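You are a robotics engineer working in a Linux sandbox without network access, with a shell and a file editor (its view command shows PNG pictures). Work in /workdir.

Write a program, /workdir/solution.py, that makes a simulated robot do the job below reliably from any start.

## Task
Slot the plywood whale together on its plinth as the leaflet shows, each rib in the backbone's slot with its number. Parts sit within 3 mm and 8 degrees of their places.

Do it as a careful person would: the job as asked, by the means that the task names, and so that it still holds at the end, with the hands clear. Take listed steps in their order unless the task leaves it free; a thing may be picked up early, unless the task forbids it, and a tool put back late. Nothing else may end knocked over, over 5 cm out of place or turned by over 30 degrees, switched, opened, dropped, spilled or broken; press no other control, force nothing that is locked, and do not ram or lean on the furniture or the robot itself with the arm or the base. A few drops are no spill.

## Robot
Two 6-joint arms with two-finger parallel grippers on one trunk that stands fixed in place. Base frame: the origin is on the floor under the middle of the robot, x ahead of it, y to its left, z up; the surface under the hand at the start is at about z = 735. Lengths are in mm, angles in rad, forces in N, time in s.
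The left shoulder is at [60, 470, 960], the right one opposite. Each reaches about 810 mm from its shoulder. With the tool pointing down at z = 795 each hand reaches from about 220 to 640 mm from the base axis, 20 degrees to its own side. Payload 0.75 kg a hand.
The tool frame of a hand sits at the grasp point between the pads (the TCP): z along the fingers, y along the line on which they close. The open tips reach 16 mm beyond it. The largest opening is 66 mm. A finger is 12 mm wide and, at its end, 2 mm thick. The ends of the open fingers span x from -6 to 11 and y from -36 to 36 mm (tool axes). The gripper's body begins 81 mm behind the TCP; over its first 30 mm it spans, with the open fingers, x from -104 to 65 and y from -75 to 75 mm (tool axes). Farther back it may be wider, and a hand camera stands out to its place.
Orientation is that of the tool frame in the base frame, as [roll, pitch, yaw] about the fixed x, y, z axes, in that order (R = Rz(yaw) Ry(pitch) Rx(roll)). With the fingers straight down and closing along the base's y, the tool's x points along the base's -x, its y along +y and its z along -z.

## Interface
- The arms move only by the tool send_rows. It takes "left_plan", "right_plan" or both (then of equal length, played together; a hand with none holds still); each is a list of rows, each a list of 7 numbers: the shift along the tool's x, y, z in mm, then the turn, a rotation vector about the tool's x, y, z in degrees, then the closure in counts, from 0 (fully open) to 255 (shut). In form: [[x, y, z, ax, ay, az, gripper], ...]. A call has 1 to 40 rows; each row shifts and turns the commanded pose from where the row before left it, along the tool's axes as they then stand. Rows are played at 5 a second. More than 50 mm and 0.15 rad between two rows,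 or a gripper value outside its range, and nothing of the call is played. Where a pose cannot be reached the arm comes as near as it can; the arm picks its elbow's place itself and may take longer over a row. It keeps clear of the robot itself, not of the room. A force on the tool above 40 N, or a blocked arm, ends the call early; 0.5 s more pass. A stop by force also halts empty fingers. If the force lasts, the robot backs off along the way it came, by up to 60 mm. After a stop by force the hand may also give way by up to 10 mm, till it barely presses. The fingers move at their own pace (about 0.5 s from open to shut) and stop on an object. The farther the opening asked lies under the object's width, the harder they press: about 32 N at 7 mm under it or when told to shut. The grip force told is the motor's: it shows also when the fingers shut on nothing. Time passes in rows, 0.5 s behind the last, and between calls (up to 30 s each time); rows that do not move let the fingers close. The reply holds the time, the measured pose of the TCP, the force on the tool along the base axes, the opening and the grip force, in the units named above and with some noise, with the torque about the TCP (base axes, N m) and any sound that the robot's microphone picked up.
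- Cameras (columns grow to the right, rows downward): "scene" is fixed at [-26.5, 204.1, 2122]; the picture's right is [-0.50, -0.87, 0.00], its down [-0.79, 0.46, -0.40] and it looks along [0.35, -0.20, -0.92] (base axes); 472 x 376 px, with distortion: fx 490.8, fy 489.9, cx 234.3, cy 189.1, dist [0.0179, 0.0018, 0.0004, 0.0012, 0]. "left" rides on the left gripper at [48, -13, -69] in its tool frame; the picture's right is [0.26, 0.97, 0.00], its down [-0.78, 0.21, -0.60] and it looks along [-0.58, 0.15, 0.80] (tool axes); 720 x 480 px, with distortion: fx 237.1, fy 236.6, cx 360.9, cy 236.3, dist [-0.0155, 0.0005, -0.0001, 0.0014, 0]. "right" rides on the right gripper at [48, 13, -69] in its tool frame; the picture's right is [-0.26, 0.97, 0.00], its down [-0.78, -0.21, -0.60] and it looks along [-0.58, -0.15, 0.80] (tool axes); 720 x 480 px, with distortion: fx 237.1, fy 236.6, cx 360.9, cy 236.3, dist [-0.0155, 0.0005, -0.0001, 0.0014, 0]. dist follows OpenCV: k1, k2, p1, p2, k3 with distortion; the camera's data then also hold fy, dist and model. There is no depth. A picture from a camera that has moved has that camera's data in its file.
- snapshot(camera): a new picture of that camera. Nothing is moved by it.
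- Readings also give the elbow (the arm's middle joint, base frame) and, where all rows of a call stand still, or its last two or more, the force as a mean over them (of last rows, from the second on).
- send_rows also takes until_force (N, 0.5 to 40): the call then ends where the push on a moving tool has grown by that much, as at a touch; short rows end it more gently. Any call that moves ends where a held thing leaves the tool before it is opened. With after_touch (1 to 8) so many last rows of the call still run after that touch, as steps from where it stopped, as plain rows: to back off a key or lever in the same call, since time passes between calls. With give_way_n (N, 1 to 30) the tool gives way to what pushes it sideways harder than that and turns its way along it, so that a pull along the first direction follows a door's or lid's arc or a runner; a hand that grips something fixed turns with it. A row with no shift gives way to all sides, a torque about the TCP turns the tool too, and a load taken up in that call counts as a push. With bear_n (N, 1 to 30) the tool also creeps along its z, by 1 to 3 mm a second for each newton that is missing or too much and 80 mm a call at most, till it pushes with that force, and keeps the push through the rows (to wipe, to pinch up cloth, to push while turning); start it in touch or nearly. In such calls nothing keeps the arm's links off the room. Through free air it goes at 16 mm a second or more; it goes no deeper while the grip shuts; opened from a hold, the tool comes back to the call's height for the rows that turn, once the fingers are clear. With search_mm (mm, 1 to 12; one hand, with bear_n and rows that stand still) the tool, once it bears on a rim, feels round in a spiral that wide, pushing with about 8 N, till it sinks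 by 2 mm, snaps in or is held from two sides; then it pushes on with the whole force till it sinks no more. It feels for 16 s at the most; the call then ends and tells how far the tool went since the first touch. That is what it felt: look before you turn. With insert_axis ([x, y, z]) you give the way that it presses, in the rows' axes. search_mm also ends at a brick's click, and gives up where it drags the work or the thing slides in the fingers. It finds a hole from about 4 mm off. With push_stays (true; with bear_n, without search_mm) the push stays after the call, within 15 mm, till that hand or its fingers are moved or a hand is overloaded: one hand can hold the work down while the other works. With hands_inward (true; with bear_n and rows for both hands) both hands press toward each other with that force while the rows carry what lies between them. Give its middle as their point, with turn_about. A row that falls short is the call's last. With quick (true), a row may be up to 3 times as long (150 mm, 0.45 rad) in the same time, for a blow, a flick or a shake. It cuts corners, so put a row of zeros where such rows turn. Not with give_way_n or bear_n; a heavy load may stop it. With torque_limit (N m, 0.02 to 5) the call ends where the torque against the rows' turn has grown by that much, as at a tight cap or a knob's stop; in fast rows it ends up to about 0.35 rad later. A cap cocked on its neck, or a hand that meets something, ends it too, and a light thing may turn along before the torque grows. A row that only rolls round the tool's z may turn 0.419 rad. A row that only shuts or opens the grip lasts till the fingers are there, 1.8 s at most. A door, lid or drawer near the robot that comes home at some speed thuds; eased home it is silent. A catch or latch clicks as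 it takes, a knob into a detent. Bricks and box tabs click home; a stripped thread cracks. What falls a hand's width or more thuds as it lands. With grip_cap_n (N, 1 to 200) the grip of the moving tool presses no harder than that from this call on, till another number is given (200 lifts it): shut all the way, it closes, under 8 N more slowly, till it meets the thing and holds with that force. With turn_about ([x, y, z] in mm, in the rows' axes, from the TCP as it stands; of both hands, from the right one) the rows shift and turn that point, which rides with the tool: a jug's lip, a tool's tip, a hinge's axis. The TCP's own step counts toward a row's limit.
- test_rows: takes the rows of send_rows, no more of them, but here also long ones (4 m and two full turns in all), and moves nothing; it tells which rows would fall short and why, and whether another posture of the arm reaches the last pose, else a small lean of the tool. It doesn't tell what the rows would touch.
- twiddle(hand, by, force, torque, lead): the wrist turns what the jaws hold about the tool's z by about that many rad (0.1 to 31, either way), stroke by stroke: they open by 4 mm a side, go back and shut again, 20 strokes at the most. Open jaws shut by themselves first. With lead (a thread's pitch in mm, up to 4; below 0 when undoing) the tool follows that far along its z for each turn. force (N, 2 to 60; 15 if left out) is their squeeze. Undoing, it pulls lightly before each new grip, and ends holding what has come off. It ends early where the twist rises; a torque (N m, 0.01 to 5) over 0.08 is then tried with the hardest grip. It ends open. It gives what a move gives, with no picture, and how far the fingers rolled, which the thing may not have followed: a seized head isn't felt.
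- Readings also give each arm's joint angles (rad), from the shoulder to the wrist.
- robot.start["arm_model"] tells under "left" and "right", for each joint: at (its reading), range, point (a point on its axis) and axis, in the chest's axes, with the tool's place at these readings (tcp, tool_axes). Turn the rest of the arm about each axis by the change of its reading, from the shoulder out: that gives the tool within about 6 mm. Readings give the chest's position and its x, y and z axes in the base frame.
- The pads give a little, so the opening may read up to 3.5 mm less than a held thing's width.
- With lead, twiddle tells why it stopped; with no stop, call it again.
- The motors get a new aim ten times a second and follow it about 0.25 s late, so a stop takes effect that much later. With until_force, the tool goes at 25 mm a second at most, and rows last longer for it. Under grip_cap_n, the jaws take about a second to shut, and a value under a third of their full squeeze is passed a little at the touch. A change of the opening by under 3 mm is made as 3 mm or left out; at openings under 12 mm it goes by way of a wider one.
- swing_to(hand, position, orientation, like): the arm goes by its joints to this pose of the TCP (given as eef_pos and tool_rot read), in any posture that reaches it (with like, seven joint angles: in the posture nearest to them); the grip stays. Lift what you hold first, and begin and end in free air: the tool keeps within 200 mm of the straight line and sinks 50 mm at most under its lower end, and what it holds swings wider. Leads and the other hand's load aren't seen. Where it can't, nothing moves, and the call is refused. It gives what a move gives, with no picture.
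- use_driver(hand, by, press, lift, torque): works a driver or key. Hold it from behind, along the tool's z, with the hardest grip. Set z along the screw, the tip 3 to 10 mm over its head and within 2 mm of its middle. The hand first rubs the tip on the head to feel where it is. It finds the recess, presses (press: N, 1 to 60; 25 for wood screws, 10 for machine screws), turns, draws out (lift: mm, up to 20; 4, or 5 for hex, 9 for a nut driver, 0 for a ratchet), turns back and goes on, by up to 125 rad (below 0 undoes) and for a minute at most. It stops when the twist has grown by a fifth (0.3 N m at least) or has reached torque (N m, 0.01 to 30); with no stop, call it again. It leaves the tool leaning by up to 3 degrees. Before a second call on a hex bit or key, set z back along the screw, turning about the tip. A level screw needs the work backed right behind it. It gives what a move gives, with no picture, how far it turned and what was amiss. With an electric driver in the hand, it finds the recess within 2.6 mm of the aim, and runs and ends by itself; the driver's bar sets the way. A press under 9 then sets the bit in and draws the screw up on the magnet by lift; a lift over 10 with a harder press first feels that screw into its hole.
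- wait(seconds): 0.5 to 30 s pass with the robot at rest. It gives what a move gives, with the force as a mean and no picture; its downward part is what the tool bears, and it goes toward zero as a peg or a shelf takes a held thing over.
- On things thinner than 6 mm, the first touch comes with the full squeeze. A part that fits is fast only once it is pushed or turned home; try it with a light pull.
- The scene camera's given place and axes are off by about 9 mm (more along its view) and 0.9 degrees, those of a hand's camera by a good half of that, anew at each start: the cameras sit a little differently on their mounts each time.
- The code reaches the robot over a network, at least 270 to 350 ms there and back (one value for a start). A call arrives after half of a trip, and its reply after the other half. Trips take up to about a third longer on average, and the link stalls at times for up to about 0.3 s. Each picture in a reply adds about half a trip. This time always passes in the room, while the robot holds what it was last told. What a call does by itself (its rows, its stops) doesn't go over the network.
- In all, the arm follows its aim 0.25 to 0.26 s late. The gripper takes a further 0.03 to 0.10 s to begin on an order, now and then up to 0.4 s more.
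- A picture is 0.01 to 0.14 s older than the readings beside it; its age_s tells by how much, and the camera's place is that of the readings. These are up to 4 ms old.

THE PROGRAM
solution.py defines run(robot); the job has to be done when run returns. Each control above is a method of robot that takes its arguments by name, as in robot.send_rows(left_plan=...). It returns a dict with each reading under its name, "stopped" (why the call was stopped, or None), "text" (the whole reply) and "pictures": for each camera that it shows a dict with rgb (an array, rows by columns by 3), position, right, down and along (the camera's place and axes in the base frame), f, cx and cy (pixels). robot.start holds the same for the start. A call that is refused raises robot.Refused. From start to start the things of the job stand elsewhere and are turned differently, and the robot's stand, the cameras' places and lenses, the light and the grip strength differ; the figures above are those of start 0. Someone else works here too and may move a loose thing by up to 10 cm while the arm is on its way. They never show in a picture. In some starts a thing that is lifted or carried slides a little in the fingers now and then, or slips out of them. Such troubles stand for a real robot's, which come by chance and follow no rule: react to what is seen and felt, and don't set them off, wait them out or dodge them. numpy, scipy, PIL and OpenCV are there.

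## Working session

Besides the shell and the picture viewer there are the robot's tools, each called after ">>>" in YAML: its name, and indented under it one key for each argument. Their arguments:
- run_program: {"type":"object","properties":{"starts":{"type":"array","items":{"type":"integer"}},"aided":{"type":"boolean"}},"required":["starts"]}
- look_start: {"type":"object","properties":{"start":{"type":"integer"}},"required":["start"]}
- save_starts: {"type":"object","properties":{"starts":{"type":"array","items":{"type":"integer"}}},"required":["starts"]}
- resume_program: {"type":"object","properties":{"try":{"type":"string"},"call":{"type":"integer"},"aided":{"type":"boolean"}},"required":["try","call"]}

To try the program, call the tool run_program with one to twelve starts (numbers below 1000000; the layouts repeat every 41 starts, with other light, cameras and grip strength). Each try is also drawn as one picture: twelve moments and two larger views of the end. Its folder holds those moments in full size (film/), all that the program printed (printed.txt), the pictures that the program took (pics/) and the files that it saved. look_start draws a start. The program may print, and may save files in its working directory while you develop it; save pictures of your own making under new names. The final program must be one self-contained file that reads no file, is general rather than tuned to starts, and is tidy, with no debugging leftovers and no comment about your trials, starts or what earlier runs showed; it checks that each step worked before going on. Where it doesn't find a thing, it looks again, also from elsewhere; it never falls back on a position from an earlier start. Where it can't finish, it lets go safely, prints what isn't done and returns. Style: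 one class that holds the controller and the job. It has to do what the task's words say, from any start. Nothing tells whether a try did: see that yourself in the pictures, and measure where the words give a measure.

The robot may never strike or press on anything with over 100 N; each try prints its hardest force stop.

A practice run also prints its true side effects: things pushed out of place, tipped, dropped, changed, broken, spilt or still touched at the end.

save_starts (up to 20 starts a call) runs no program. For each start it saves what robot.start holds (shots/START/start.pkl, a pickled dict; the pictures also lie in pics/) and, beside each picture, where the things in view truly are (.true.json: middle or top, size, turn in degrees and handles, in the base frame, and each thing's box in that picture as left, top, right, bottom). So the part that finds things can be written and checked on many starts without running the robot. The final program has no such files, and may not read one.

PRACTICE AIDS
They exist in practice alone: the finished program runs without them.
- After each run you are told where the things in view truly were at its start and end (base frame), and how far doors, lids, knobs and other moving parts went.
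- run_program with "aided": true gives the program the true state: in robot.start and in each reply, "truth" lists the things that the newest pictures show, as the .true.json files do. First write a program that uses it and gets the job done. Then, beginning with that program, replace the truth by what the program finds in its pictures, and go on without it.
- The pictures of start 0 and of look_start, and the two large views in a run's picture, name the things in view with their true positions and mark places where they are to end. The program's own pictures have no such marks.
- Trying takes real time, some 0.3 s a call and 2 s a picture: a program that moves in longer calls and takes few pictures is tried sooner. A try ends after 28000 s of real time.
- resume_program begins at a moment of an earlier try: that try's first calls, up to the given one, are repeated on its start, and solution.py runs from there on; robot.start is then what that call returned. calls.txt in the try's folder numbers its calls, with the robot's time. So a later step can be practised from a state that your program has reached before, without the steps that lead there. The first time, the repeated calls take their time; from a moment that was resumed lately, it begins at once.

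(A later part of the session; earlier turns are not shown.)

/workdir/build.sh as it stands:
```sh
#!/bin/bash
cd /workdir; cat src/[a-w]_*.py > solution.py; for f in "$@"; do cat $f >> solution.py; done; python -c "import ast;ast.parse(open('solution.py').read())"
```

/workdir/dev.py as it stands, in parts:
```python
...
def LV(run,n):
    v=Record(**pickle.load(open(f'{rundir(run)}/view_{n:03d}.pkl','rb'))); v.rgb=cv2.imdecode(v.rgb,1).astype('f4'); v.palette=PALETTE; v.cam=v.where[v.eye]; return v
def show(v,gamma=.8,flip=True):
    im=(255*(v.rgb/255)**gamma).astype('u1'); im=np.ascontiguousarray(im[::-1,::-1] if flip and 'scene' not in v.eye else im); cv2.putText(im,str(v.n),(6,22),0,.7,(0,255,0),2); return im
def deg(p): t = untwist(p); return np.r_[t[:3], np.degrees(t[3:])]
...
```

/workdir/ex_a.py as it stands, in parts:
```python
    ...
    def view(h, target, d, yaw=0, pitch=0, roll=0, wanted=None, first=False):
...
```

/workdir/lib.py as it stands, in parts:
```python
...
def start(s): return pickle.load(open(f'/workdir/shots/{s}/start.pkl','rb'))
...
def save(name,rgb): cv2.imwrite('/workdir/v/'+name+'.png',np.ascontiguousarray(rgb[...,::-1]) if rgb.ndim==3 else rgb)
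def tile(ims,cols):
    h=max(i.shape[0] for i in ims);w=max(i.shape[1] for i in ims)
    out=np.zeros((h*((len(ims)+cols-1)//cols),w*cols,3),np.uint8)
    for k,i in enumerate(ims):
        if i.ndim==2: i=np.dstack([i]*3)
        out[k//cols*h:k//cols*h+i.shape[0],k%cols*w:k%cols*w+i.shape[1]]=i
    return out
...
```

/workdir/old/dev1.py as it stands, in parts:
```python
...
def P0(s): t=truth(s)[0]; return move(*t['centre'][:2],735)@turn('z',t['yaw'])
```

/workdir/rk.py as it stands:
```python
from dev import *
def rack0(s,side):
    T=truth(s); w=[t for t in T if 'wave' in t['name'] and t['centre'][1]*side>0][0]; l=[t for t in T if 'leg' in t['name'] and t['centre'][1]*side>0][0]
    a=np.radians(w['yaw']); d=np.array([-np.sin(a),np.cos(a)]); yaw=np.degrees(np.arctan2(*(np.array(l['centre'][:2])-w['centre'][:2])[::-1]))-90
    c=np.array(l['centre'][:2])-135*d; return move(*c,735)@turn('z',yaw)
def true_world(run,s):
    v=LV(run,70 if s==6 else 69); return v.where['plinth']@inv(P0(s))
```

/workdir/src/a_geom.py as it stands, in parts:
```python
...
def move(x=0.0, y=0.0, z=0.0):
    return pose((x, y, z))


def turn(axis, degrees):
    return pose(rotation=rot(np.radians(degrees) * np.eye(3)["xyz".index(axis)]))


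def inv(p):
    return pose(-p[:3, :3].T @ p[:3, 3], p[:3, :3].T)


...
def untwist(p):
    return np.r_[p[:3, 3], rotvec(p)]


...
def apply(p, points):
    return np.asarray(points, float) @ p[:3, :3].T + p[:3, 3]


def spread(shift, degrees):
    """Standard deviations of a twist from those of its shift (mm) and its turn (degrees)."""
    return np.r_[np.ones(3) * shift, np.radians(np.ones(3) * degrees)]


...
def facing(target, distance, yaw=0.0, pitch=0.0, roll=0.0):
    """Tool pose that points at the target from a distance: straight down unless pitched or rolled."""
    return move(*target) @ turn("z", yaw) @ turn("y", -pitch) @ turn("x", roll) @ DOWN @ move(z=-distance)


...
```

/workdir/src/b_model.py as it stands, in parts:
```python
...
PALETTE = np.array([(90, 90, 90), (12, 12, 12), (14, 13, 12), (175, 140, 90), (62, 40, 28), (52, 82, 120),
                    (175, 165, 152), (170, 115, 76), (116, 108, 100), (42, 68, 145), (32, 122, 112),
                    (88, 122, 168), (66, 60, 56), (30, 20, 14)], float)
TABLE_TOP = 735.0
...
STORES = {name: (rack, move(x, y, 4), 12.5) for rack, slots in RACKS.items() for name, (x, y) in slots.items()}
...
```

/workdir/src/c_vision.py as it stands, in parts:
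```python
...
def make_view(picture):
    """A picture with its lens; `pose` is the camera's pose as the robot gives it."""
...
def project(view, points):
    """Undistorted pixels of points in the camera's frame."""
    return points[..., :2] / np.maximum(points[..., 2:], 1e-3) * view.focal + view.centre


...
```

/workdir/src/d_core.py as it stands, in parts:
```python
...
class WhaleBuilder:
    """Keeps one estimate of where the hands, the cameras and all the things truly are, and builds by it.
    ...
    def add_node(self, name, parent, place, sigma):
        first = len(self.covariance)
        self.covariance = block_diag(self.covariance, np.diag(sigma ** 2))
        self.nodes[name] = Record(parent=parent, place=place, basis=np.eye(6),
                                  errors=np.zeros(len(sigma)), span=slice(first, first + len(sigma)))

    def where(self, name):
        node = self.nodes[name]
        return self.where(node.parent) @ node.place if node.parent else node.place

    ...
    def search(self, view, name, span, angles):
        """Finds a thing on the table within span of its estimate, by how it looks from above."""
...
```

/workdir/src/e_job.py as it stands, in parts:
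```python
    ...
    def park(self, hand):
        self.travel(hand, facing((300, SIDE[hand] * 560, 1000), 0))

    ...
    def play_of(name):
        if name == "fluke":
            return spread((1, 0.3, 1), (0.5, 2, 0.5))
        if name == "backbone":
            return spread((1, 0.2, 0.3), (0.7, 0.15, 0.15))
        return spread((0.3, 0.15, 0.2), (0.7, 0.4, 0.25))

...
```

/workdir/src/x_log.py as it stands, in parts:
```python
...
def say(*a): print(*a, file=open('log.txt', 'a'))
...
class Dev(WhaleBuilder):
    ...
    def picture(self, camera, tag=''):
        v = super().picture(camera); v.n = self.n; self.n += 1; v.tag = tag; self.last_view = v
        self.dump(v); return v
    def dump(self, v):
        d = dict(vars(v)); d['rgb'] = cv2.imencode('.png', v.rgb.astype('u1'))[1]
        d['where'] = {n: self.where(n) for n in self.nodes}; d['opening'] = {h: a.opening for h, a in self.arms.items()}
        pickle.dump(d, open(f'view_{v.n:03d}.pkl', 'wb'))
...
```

```bash
cd /workdir && cat > t.py <<'E'
from dev import *
exec(open('rk.py').read())
class R: pass
W={}
for s in range(20):
    res={}
    for s2 in (s,s+41):
        r=R(); r.start=start(s2); b=WhaleBuilder(r); view=make_view(r.start['pictures']['scene']); view.eye='scene camera'; view.palette=PALETTE
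        flat = spread((1, 1, 0), (0, 0, 1)); out={}
        for name, guess, span, angle in (("plinth", None, 220, 25), ("rest", (20, 135), 100, 20),
                                         ("block", (70, -140), 150, 40), ("leaflet", (0, 210), 140, 25),
                                         ("left rack", (-370, 50), 170, 40), ("right rack", (380, 50), 170, 40)):
            place = b.where("plinth") @ move(*guess) if guess else move(460, 20, TABLE_TOP) @ turn("z", -90)
            b.add_node(name, None, place, flat * spread(span, angle))
            for part, (store, spot, _) in STORES.items():
                if store == name: b.add_node(part, name, spot, b.play_of(part))
            score, place = b.search(view, name, span, np.arange(-angle, angle + 1, 5)); b.nodes[name].place=place
            out[name]=(score,place)
        C=P0(s)@inv(out['plinth'][1])
        for n,(sc,pl) in out.items():
            if sc>res.get(n,(0,))[0]: res[n]=(sc,C@pl)
        e=[np.linalg.norm((C@out[k][1])[:2,3]-rack0(s,sd)[:2,3]).round() for k,sd in(('left rack',1),('right rack',-1))]
        print(s2,np.array([o[0] for o in out.values()]),e,deg(inv(P0(s))@C@out['rest'][1])[[0,1,5]].round(),deg(inv(P0(s))@C@out['block'][1])[[0,1,5]].round(),deg(inv(P0(s))@C@out['leaflet'][1])[[0,1,5]].round(),'plane',[round(-apply(inv(C@out['rest'][1]),(60,y,960))[1]) for y in(470,-470)], 'chest',np.round(r.start['chest position']))
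    W[s]={n:p for n,(sc,p) in res.items()}; W[s]['left rack']=rack0(s,1); W[s]['right rack']=rack0(s,-1)
pickle.dump(W,open('worlds.pkl','wb'))
E
time python t.py
```

```text
0 [0.48 0.56 0.61 0.43 0.61 0.63] [np.float64(5.0), np.float64(6.0)] [ 53. 119.  -3.] [  49. -143.    0.] [ 16. 189.   3.] plane [462, 495] chest [  0.   0. 960.]
41 [0.81 0.82 0.82 0.54 0.71 0.72] [np.float64(9.0), np.float64(11.0)] [ 51. 124.  -2.] [  41. -143.  -10.] [ 89. 281.  14.] plane [457, 506] chest [  0.   0. 960.]
1 [0.57 0.86 0.45 0.54 0.69 0.73] [np.float64(5.0), np.float64(4.0)] [  4. 166.   5.] [  98. -287.  -13.] [ 41. 195.  10.] plane [598, 598] chest [  0.  -0. 960.]
42 [0.58 0.89 0.51 0.59 0.65 0.55] [np.float64(4.0), np.float64(2.0)] [  4. 171.   5.] [  48. -229.    0.] [ 44. 201.   8.] plane [603, 603] chest [ -0.   0. 960.]
2 [0.8  0.88 0.81 0.35 0.56 0.67] [np.float64(11.0), np.float64(6.0)] [ 10. 116.  -0.] [ 105. -160.  -23.] [-96. 168.  10.] plane [526, 493] chest [  0.  -0. 960.]
43 [0.81 0.74 0.8  0.46 0.65 0.26] [np.float64(3.0), np.float64(4.0)] [  6. 115.   1.] [ 104. -160.  -23.] [-80. 175.  16.] plane [511, 503] chest [  0.  -0. 960.]
3 [0.82 0.69 0.84 0.41 0.57 0.57] [np.float64(7.0), np.float64(13.0)] [  4. 146.   8.] [ 100. -143.   21.] [-12. 285.   6.] plane [573, 565] chest [ -0.   0. 960.]
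44 [0.35 0.49 0.4  0.32 0.12 0.31] [np.float64(221.0), np.float64(212.0)] [68. 39. 21.] [  63. -150.    7.] [-59. 148. -23.] plane [329, 525] chest [  0.  -0. 960.]
4 [0.64 0.71 0.66 0.59 0.72 0.7 ] [np.float64(7.0), np.float64(6.0)] [  2. 142.  -0.] [  62. -123.    8.] [ -1. 185. -13.] plane [591, 641] chest [ -0.   0. 960.]
45 [0.69 0.78 0.78 0.58 0.66 0.65] [np.float64(4.0), np.float64(5.0)] [  2. 147.  -0.] [  66. -125.    5.] [  9. 192. -12.] plane [597, 646] chest [ -0.   0. 960.]
5 [0.81 0.82 0.76 0.53 0.73 0.35] [np.float64(5.0), np.float64(5.0)] [ 82. 118.  -7.] [  55. -157.   14.] [ 12. 190. -18.] plane [568, 552] chest [  0.   0. 960.]
46 [0.77 0.87 0.56 0.6  0.76 0.65] [np.float64(2.0), np.float64(2.0)] [ 88. 121.  -7.] [  61. -161.   25.] [ 51. 179. -11.] plane [572, 555] chest [  0.   0. 960.]
6 [0.48 0.33 0.61 0.56 0.22 0.36] [np.float64(291.0), np.float64(187.0)] [ 93. 254.   2.] [216. -45.  11.] [-122.  321.  -31.] plane [648, 615] chest [  0.   0. 960.]
47 [0.37 0.54 0.73 0.4  0.58 0.67] [np.float64(149.0), np.float64(143.0)] [-93. 138.   4.] [-100. -143.   14.] [-86. 258.  20.] plane [529, 520] chest [ -0.   0. 960.]
7 [0.81 0.86 0.83 0.66 0.6  0.7 ] [np.float64(6.0), np.float64(2.0)] [ 95. 132.   3.] [  70. -130.    3.] [ 67. 199.   6.] plane [553, 643] chest [  0.  -0. 960.]
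48 [0.64 0.83 0.85 0.6  0.64 0.4 ] [np.float64(2.0), np.float64(7.0)] [ 91. 133.   3.] [  69. -128.    5.] [ 55. 196.   6.] plane [554, 644] chest [  0.   0. 960.]
8 [0.83 0.84 0.81 0.51 0.68 0.7 ] [np.float64(8.0), np.float64(3.0)] [-33. 135.  -5.] [  64. -163.   -2.] [ 34. 165.   5.] plane [442, 458] chest [ -0.   0. 960.]
49 [0.47 0.28 0.49 0.6  0.26 0.29] [np.float64(157.0), np.float64(125.0)] [ 88. 222.   8.] [208. -26.  11.] [138. 268. -31.] plane [401, 637] chest [  0.   0. 960.]
9 [0.65 0.65 0.39 0.52 0.59 0.67] [np.float64(5.0), np.float64(7.0)] [ -1. 141.   0.] [  53. -127.   43.] [ 23. 189. -10.] plane [539, 621] chest [  0.   0. 960.]
50 [0.46 0.63 0.84 0.54 0.66 0.57] [np.float64(3.0), np.float64(3.0)] [  1. 144.   0.] [ 107. -137.   -6.] [ 26. 192.  -8.] plane [542, 624] chest [  0.   0. 960.]
10 [0.45 0.37 0.39 0.29 0.17 0.26] [np.float64(120.0), np.float64(192.0)] [-71.  65.  21.] [118. -45.  -6.] [102. 417.  31.] plane [211, 659] chest [ -0.   0. 960.]
51 [0.41 0.76 0.53 0.5  0.72 0.64] [np.float64(8.0), np.float64(6.0)] [-38. 183.  -5.] [  77. -138.   18.] [ 46. 298.   1.] plane [577, 609] chest [  0.   0. 960.]
11 [0.48 0.42 0.4  0.29 0.23 0.23] [np.float64(99.0), np.float64(109.0)] [97. 24.  4.] [211. -35.  11.] [-86. 103. -13.] plane [420, 461] chest [ -0.  -0. 960.]
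52 [0.55 0.82 0.45 0.75 0.45 0.58] [np.float64(12.0), np.float64(5.0)] [ -2. 121.   1.] [ 120. -277.  -19.] [-16. 190. -11.] plane [546, 538] chest [ -0.   0. 960.]
12 [0.78 0.68 0.81 0.57 0.65 0.63] [np.float64(11.0), np.float64(11.0)] [-45. 163.   4.] [  63. -118.    8.] [-37. 200.  -5.] plane [626, 618] chest [ -0.  -0. 960.]
53 [0.7  0.63 0.81 0.47 0.64 0.59] [np.float64(3.0), np.float64(5.0)] [-47. 167.   5.] [  70. -119.   10.] [-35. 201.  -5.] plane [621, 637] chest [  0.   0. 960.]
13 [0.48 0.69 0.76 0.46 0.65 0.69] [np.float64(4.0), np.float64(5.0)] [-41. 153.   2.] [  27. -125.   -7.] [-40. 198.  -2.] plane [552, 511] chest [ -0.  -0. 960.]
54 [0.56 0.73 0.61 0.49 0.69 0.65] [np.float64(7.0), np.float64(6.0)] [-40. 155.   2.] [  25. -123.   -7.] [-43. 213.  -2.] plane [553, 512] chest [ -0.  -0. 960.]
14 [0.43 0.43 0.81 0.44 0.63 0.31] [np.float64(156.0), np.float64(142.0)] [-66. 206.  14.] [ -44. -131.    2.] [-105.  209.   10.] plane [482, 653] chest [  0.   0. 960.]
55 [0.83 0.89 0.8  0.55 0.74 0.51] [np.float64(10.0), np.float64(8.0)] [-26. 186.   8.] [  85. -130.   -7.] [ 41. 214.   3.] plane [495, 585] chest [ -0.   0. 960.]
15 [0.82 0.88 0.83 0.65 0.67 0.54] [np.float64(6.0), np.float64(10.0)] [-34. 135.   5.] [ 159. -107.   10.] [-114.  220.    3.] plane [543, 461] chest [  0.   0. 960.]
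56 [0.39 0.76 0.85 0.65 0.71 0.68] [np.float64(6.0), np.float64(5.0)] [-30. 135.   3.] [ 165. -113.   11.] [-110.  171.    3.] plane [552, 445] chest [  0.   0. 960.]
16 [0.5  0.46 0.34 0.49 0.27 0.68] [np.float64(243.0), np.float64(225.0)] [ 66. 246.  26.] [-37.  19.  -3.] [-39. 366.  -2.] plane [388, 785] chest [  0.  -0. 960.]
57 [0.47 0.76 0.46 0.54 0.76 0.44] [np.float64(5.0), np.float64(7.0)] [ 26. 142.   3.] [  91. -139.   19.] [  5. 157.   2.] plane [531, 564] chest [  0.  -0. 960.]
17 [0.73 0.82 0.84 0.54 0.62 0.74] [np.float64(6.0), np.float64(2.0)] [ 32. 150.   2.] [ 123. -154.    6.] [ 26. 211.  13.] plane [637, 596] chest [ -0.   0. 960.]
58 [0.57 0.73 0.77 0.54 0.55 0.69] [np.float64(9.0), np.float64(10.0)] [ 34. 150.   2.] [ 115. -152.    4.] [ 23. 207.  10.] plane [636, 595] chest [  0.  -0. 960.]
18 [0.49 0.72 0.7  0.49 0.64 0.52] [np.float64(8.0), np.float64(4.0)] [ 42. 135.  -5.] [ 170. -156.  -22.] [ 20. 192. -16.] plane [510, 526] chest [ -0.   0. 960.]
59 [0.44 0.69 0.57 0.61 0.7  0.66] [np.float64(53.0), np.float64(51.0)] [ 89. 135.  -5.] [ 259. -153.   34.] [ 61. 195. -18.] plane [514, 530] chest [ -0.  -0. 960.]
19 [0.41 0.73 0.79 0.49 0.58 0.29] [np.float64(8.0), np.float64(6.0)] [ 48. 124.  -6.] [ 134. -165.    5.] [ 51. 186.   6.] plane [548, 474] chest [  0.   0. 960.]
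60 [0.57 0.83 0.81 0.56 0.73 0.69] [np.float64(4.0), np.float64(7.0)] [ 47. 127.  -8.] [ 131. -167.    3.] [ 37. 176.   5.] plane [563, 465] chest [ -0.  -0. 960.]
real	0m25.971s
user	0m25.886s
sys	0m0.096s
```

```bash
cd /workdir && cat > ex_c.py <<'E'

def run(robot):
    b = Dev(robot); hand='right'; arm=b.arms[hand]
    b.park('left'); b.park('right')
    def test(goals):
        rows=[]; last=arm.command
        for g in goals:
            st=untwist(inv(last)@g); rows.append([*st[:3].tolist(),*np.degrees(st[3:]).tolist(),0]); last=g
        t=robot.test_rows(right_plan=rows)['text']; m=re.search(r'row (\d): ([^;]*); short by ([\d.]+)',t)
        return f'{m[1]}{m[2][8:14]}:{m[3]}' if m else 'ok'
    for y in (-60,-300):
      for yaw,pitch in ((90,0),(0,0),(180,0)):
        say('down',y,yaw,[(x,test([facing((x,y,950),0,yaw,pitch),facing((x,y,750),0,yaw,pitch)])) for x in range(190,280,10)])
    for z in (750,790,830,870):
        say('back',z,[(yaw,p,test([facing((480,-200,z),0,yaw,p),facing((160,-200,z),0,yaw,p)])) for yaw,p in ((90,0),(0,0),(0,30),(0,45),(0,-15))])
    b.picture('scene')
E
./build.sh src/x_log.py ex_c.py
```

```text
(no output)
```

>>> run_program:
  starts: [3]

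```text
start 3: the program ran to its end; ended at 31 s after 77 calls; force stops 0; side effects: none; picture: runs/012_start3/film.png
truly, at the start (base frame, mm): slotted plinth middle [485.0, -2.0, 745.0], turned -99.0 degrees; plywood leg middle [662.0, 321.0, 782.0], turned -90.0 degrees; plywood leg middle [697.0, -462.0, 782.0], turned -117.0 degrees; blue wave middle [392.0, 319.0, 757.0], turned -90.0 degrees; teal wave middle [505.0, -364.0, 757.0], turned -117.0 degrees; black name plate middle [457.0, -339.0, 756.0], turned -117.0 degrees; beige rib middle [447.0, 274.0, 772.0], turned -90.0 degrees; blue rib middle [501.0, 274.0, 776.0], turned -90.0 degrees; white flipper rib middle [554.0, 321.0, 779.0], turned -90.0 degrees; beige rib middle [609.0, 275.0, 780.0], turned -90.0 degrees; blue rib middle [608.0, 367.0, 779.0], turned -90.0 degrees; white rib middle [500.0, 366.0, 778.0], turned -90.0 degrees; beige rib middle [628.0, -479.0, 775.0], turned -117.0 degrees; blue rib middle [670.0, -397.0, 772.0], turned -117.0 degrees; white rib middle [622.0, -372.0, 769.0], turned -117.0 degrees; beige rib middle [532.0, -429.0, 766.0], turned -117.0 degrees
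truly, at the end (base frame, mm): slotted plinth middle [485.0, -2.0, 745.0], turned -99.0 degrees; plywood leg middle [662.0, 321.0, 782.0], turned -90.0 degrees; plywood leg middle [697.0, -462.0, 782.0], turned -117.0 degrees; blue wave middle [392.0, 319.0, 757.0], turned -90.0 degrees; teal wave middle [505.0, -364.0, 757.0], turned -117.0 degrees; black name plate middle [457.0, -339.0, 756.0], turned -117.0 degrees; beige rib middle [447.0, 274.0, 772.0], turned -90.0 degrees; blue rib middle [501.0, 274.0, 776.0], turned -90.0 degrees; white flipper rib middle [554.0, 321.0, 779.0], turned -90.0 degrees; beige rib middle [609.0, 275.0, 780.0], turned -90.0 degrees; blue rib middle [608.0, 367.0, 779.0], turned -90.0 degrees; white rib middle [500.0, 366.0, 778.0], turned -90.0 degrees; beige rib middle [628.0, -479.0, 775.0], turned -117.0 degrees; blue rib middle [670.0, -397.0, 772.0], turned -117.0 degrees; white rib middle [622.0, -372.0, 769.0], turned -117.0 degrees; beige rib middle [532.0, -429.0, 766.0], turned -117.0 degrees
```

```bash
cd /workdir && cat runs/012_start3/log.txt
```

```text
l t 3.3 at [ 301.1  560.7 1001.4] lag [ 1  4 -8 -2  6  5] F [5.0, 2.3, 2.4] op 66.0  
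r t 6.9 at [ 301.7 -563.   998.8] lag [ 1 12 -7 10 -2 -2] F [5.3, -2.8, 2.7] op 66.0  
down -60 90 [(190, '2would :109.0'), (200, '2would :109.0'), (210, '2would :106.0'), (220, '2would :79.0'), (230, '2would :55.0'), (240, '2would :18.0'), (250, '2would :13.0'), (260, 'ok'), (270, 'ok')]
down -60 0 [(190, '2would :68.0'), (200, '2would :44.0'), (210, '2would :20.0'), (220, '2would :20.0'), (230, '2would :19.0'), (240, '2would :5.0'), (250, 'ok'), (260, 'ok'), (270, 'ok')]
down -60 180 [(190, '2would :76.0'), (200, '2would :46.0'), (210, '2would :4.0'), (220, 'ok'), (230, 'ok'), (240, 'ok'), (250, 'ok'), (260, 'ok'), (270, 'ok')]
down -300 90 [(190, '2would :105.0'), (200, '2would :105.0'), (210, '2would :104.0'), (220, '2would :75.0'), (230, '2would :52.0'), (240, '2would :14.0'), (250, '2would :11.0'), (260, 'ok'), (270, 'ok')]
down -300 0 [(190, '2would :74.0'), (200, '2would :47.0'), (210, '2would :20.0'), (220, '2would :20.0'), (230, '2would :19.0'), (240, 'ok'), (250, 'ok'), (260, 'ok'), (270, 'ok')]
down -300 180 [(190, '2would :72.0'), (200, '2would :43.0'), (210, 'ok'), (220, 'ok'), (230, 'ok'), (240, 'ok'), (250, 'ok'), (260, 'ok'), (270, 'ok')]
back 750 [(90, 0, '2would :94.0'), (0, 0, '2would :83.0'), (0, 30, '2would :114.0'), (0, 45, '2would :154.0'), (0, -15, '2would :55.0')]
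back 790 [(90, 0, '2would :78.0'), (0, 0, '2would :46.0'), (0, 30, '2would :114.0'), (0, 45, '2would :120.0'), (0, -15, '2would :32.0')]
back 830 [(90, 0, '2would :63.0'), (0, 0, '2would :31.0'), (0, 30, '2would :39.0'), (0, 45, '2would :49.0'), (0, -15, '2would :31.0')]
back 870 [(90, 0, 'ok'), (0, 0, 'ok'), (0, 30, 'ok'), (0, 45, 'ok'), (0, -15, 'ok')]
```

```bash
cd /workdir && cat > t.py <<'E'
from dev import *
ims=[]
for run,ns in (('009_start6',range(65,71)),('009_start2',range(65,71)),(10,(162,173,191,192,193,30,42,54))):
    for n in ns:
        v=LV(run,n)
        w=v.where.get('fluke')
        if w is None:
            ims.append(cv2.resize(show(v)[90:390,210:510],(300,300))); continue
        p=project(v,apply(inv(v.cam),w[:3,3])); p=(v.size-1-p).astype(int); im=cv2.copyMakeBorder(show(v,.6),100,100,100,100,0)
        if (p<0).any() or (p>v.size).any(): continue
        ims.append(cv2.resize(im[p[1]+25:p[1]+175,p[0]+25:p[0]+175],(300,300),interpolation=cv2.INTER_CUBIC))
save('a',tile(ims,6))
E
python t.py
```

```text
(no output)
```

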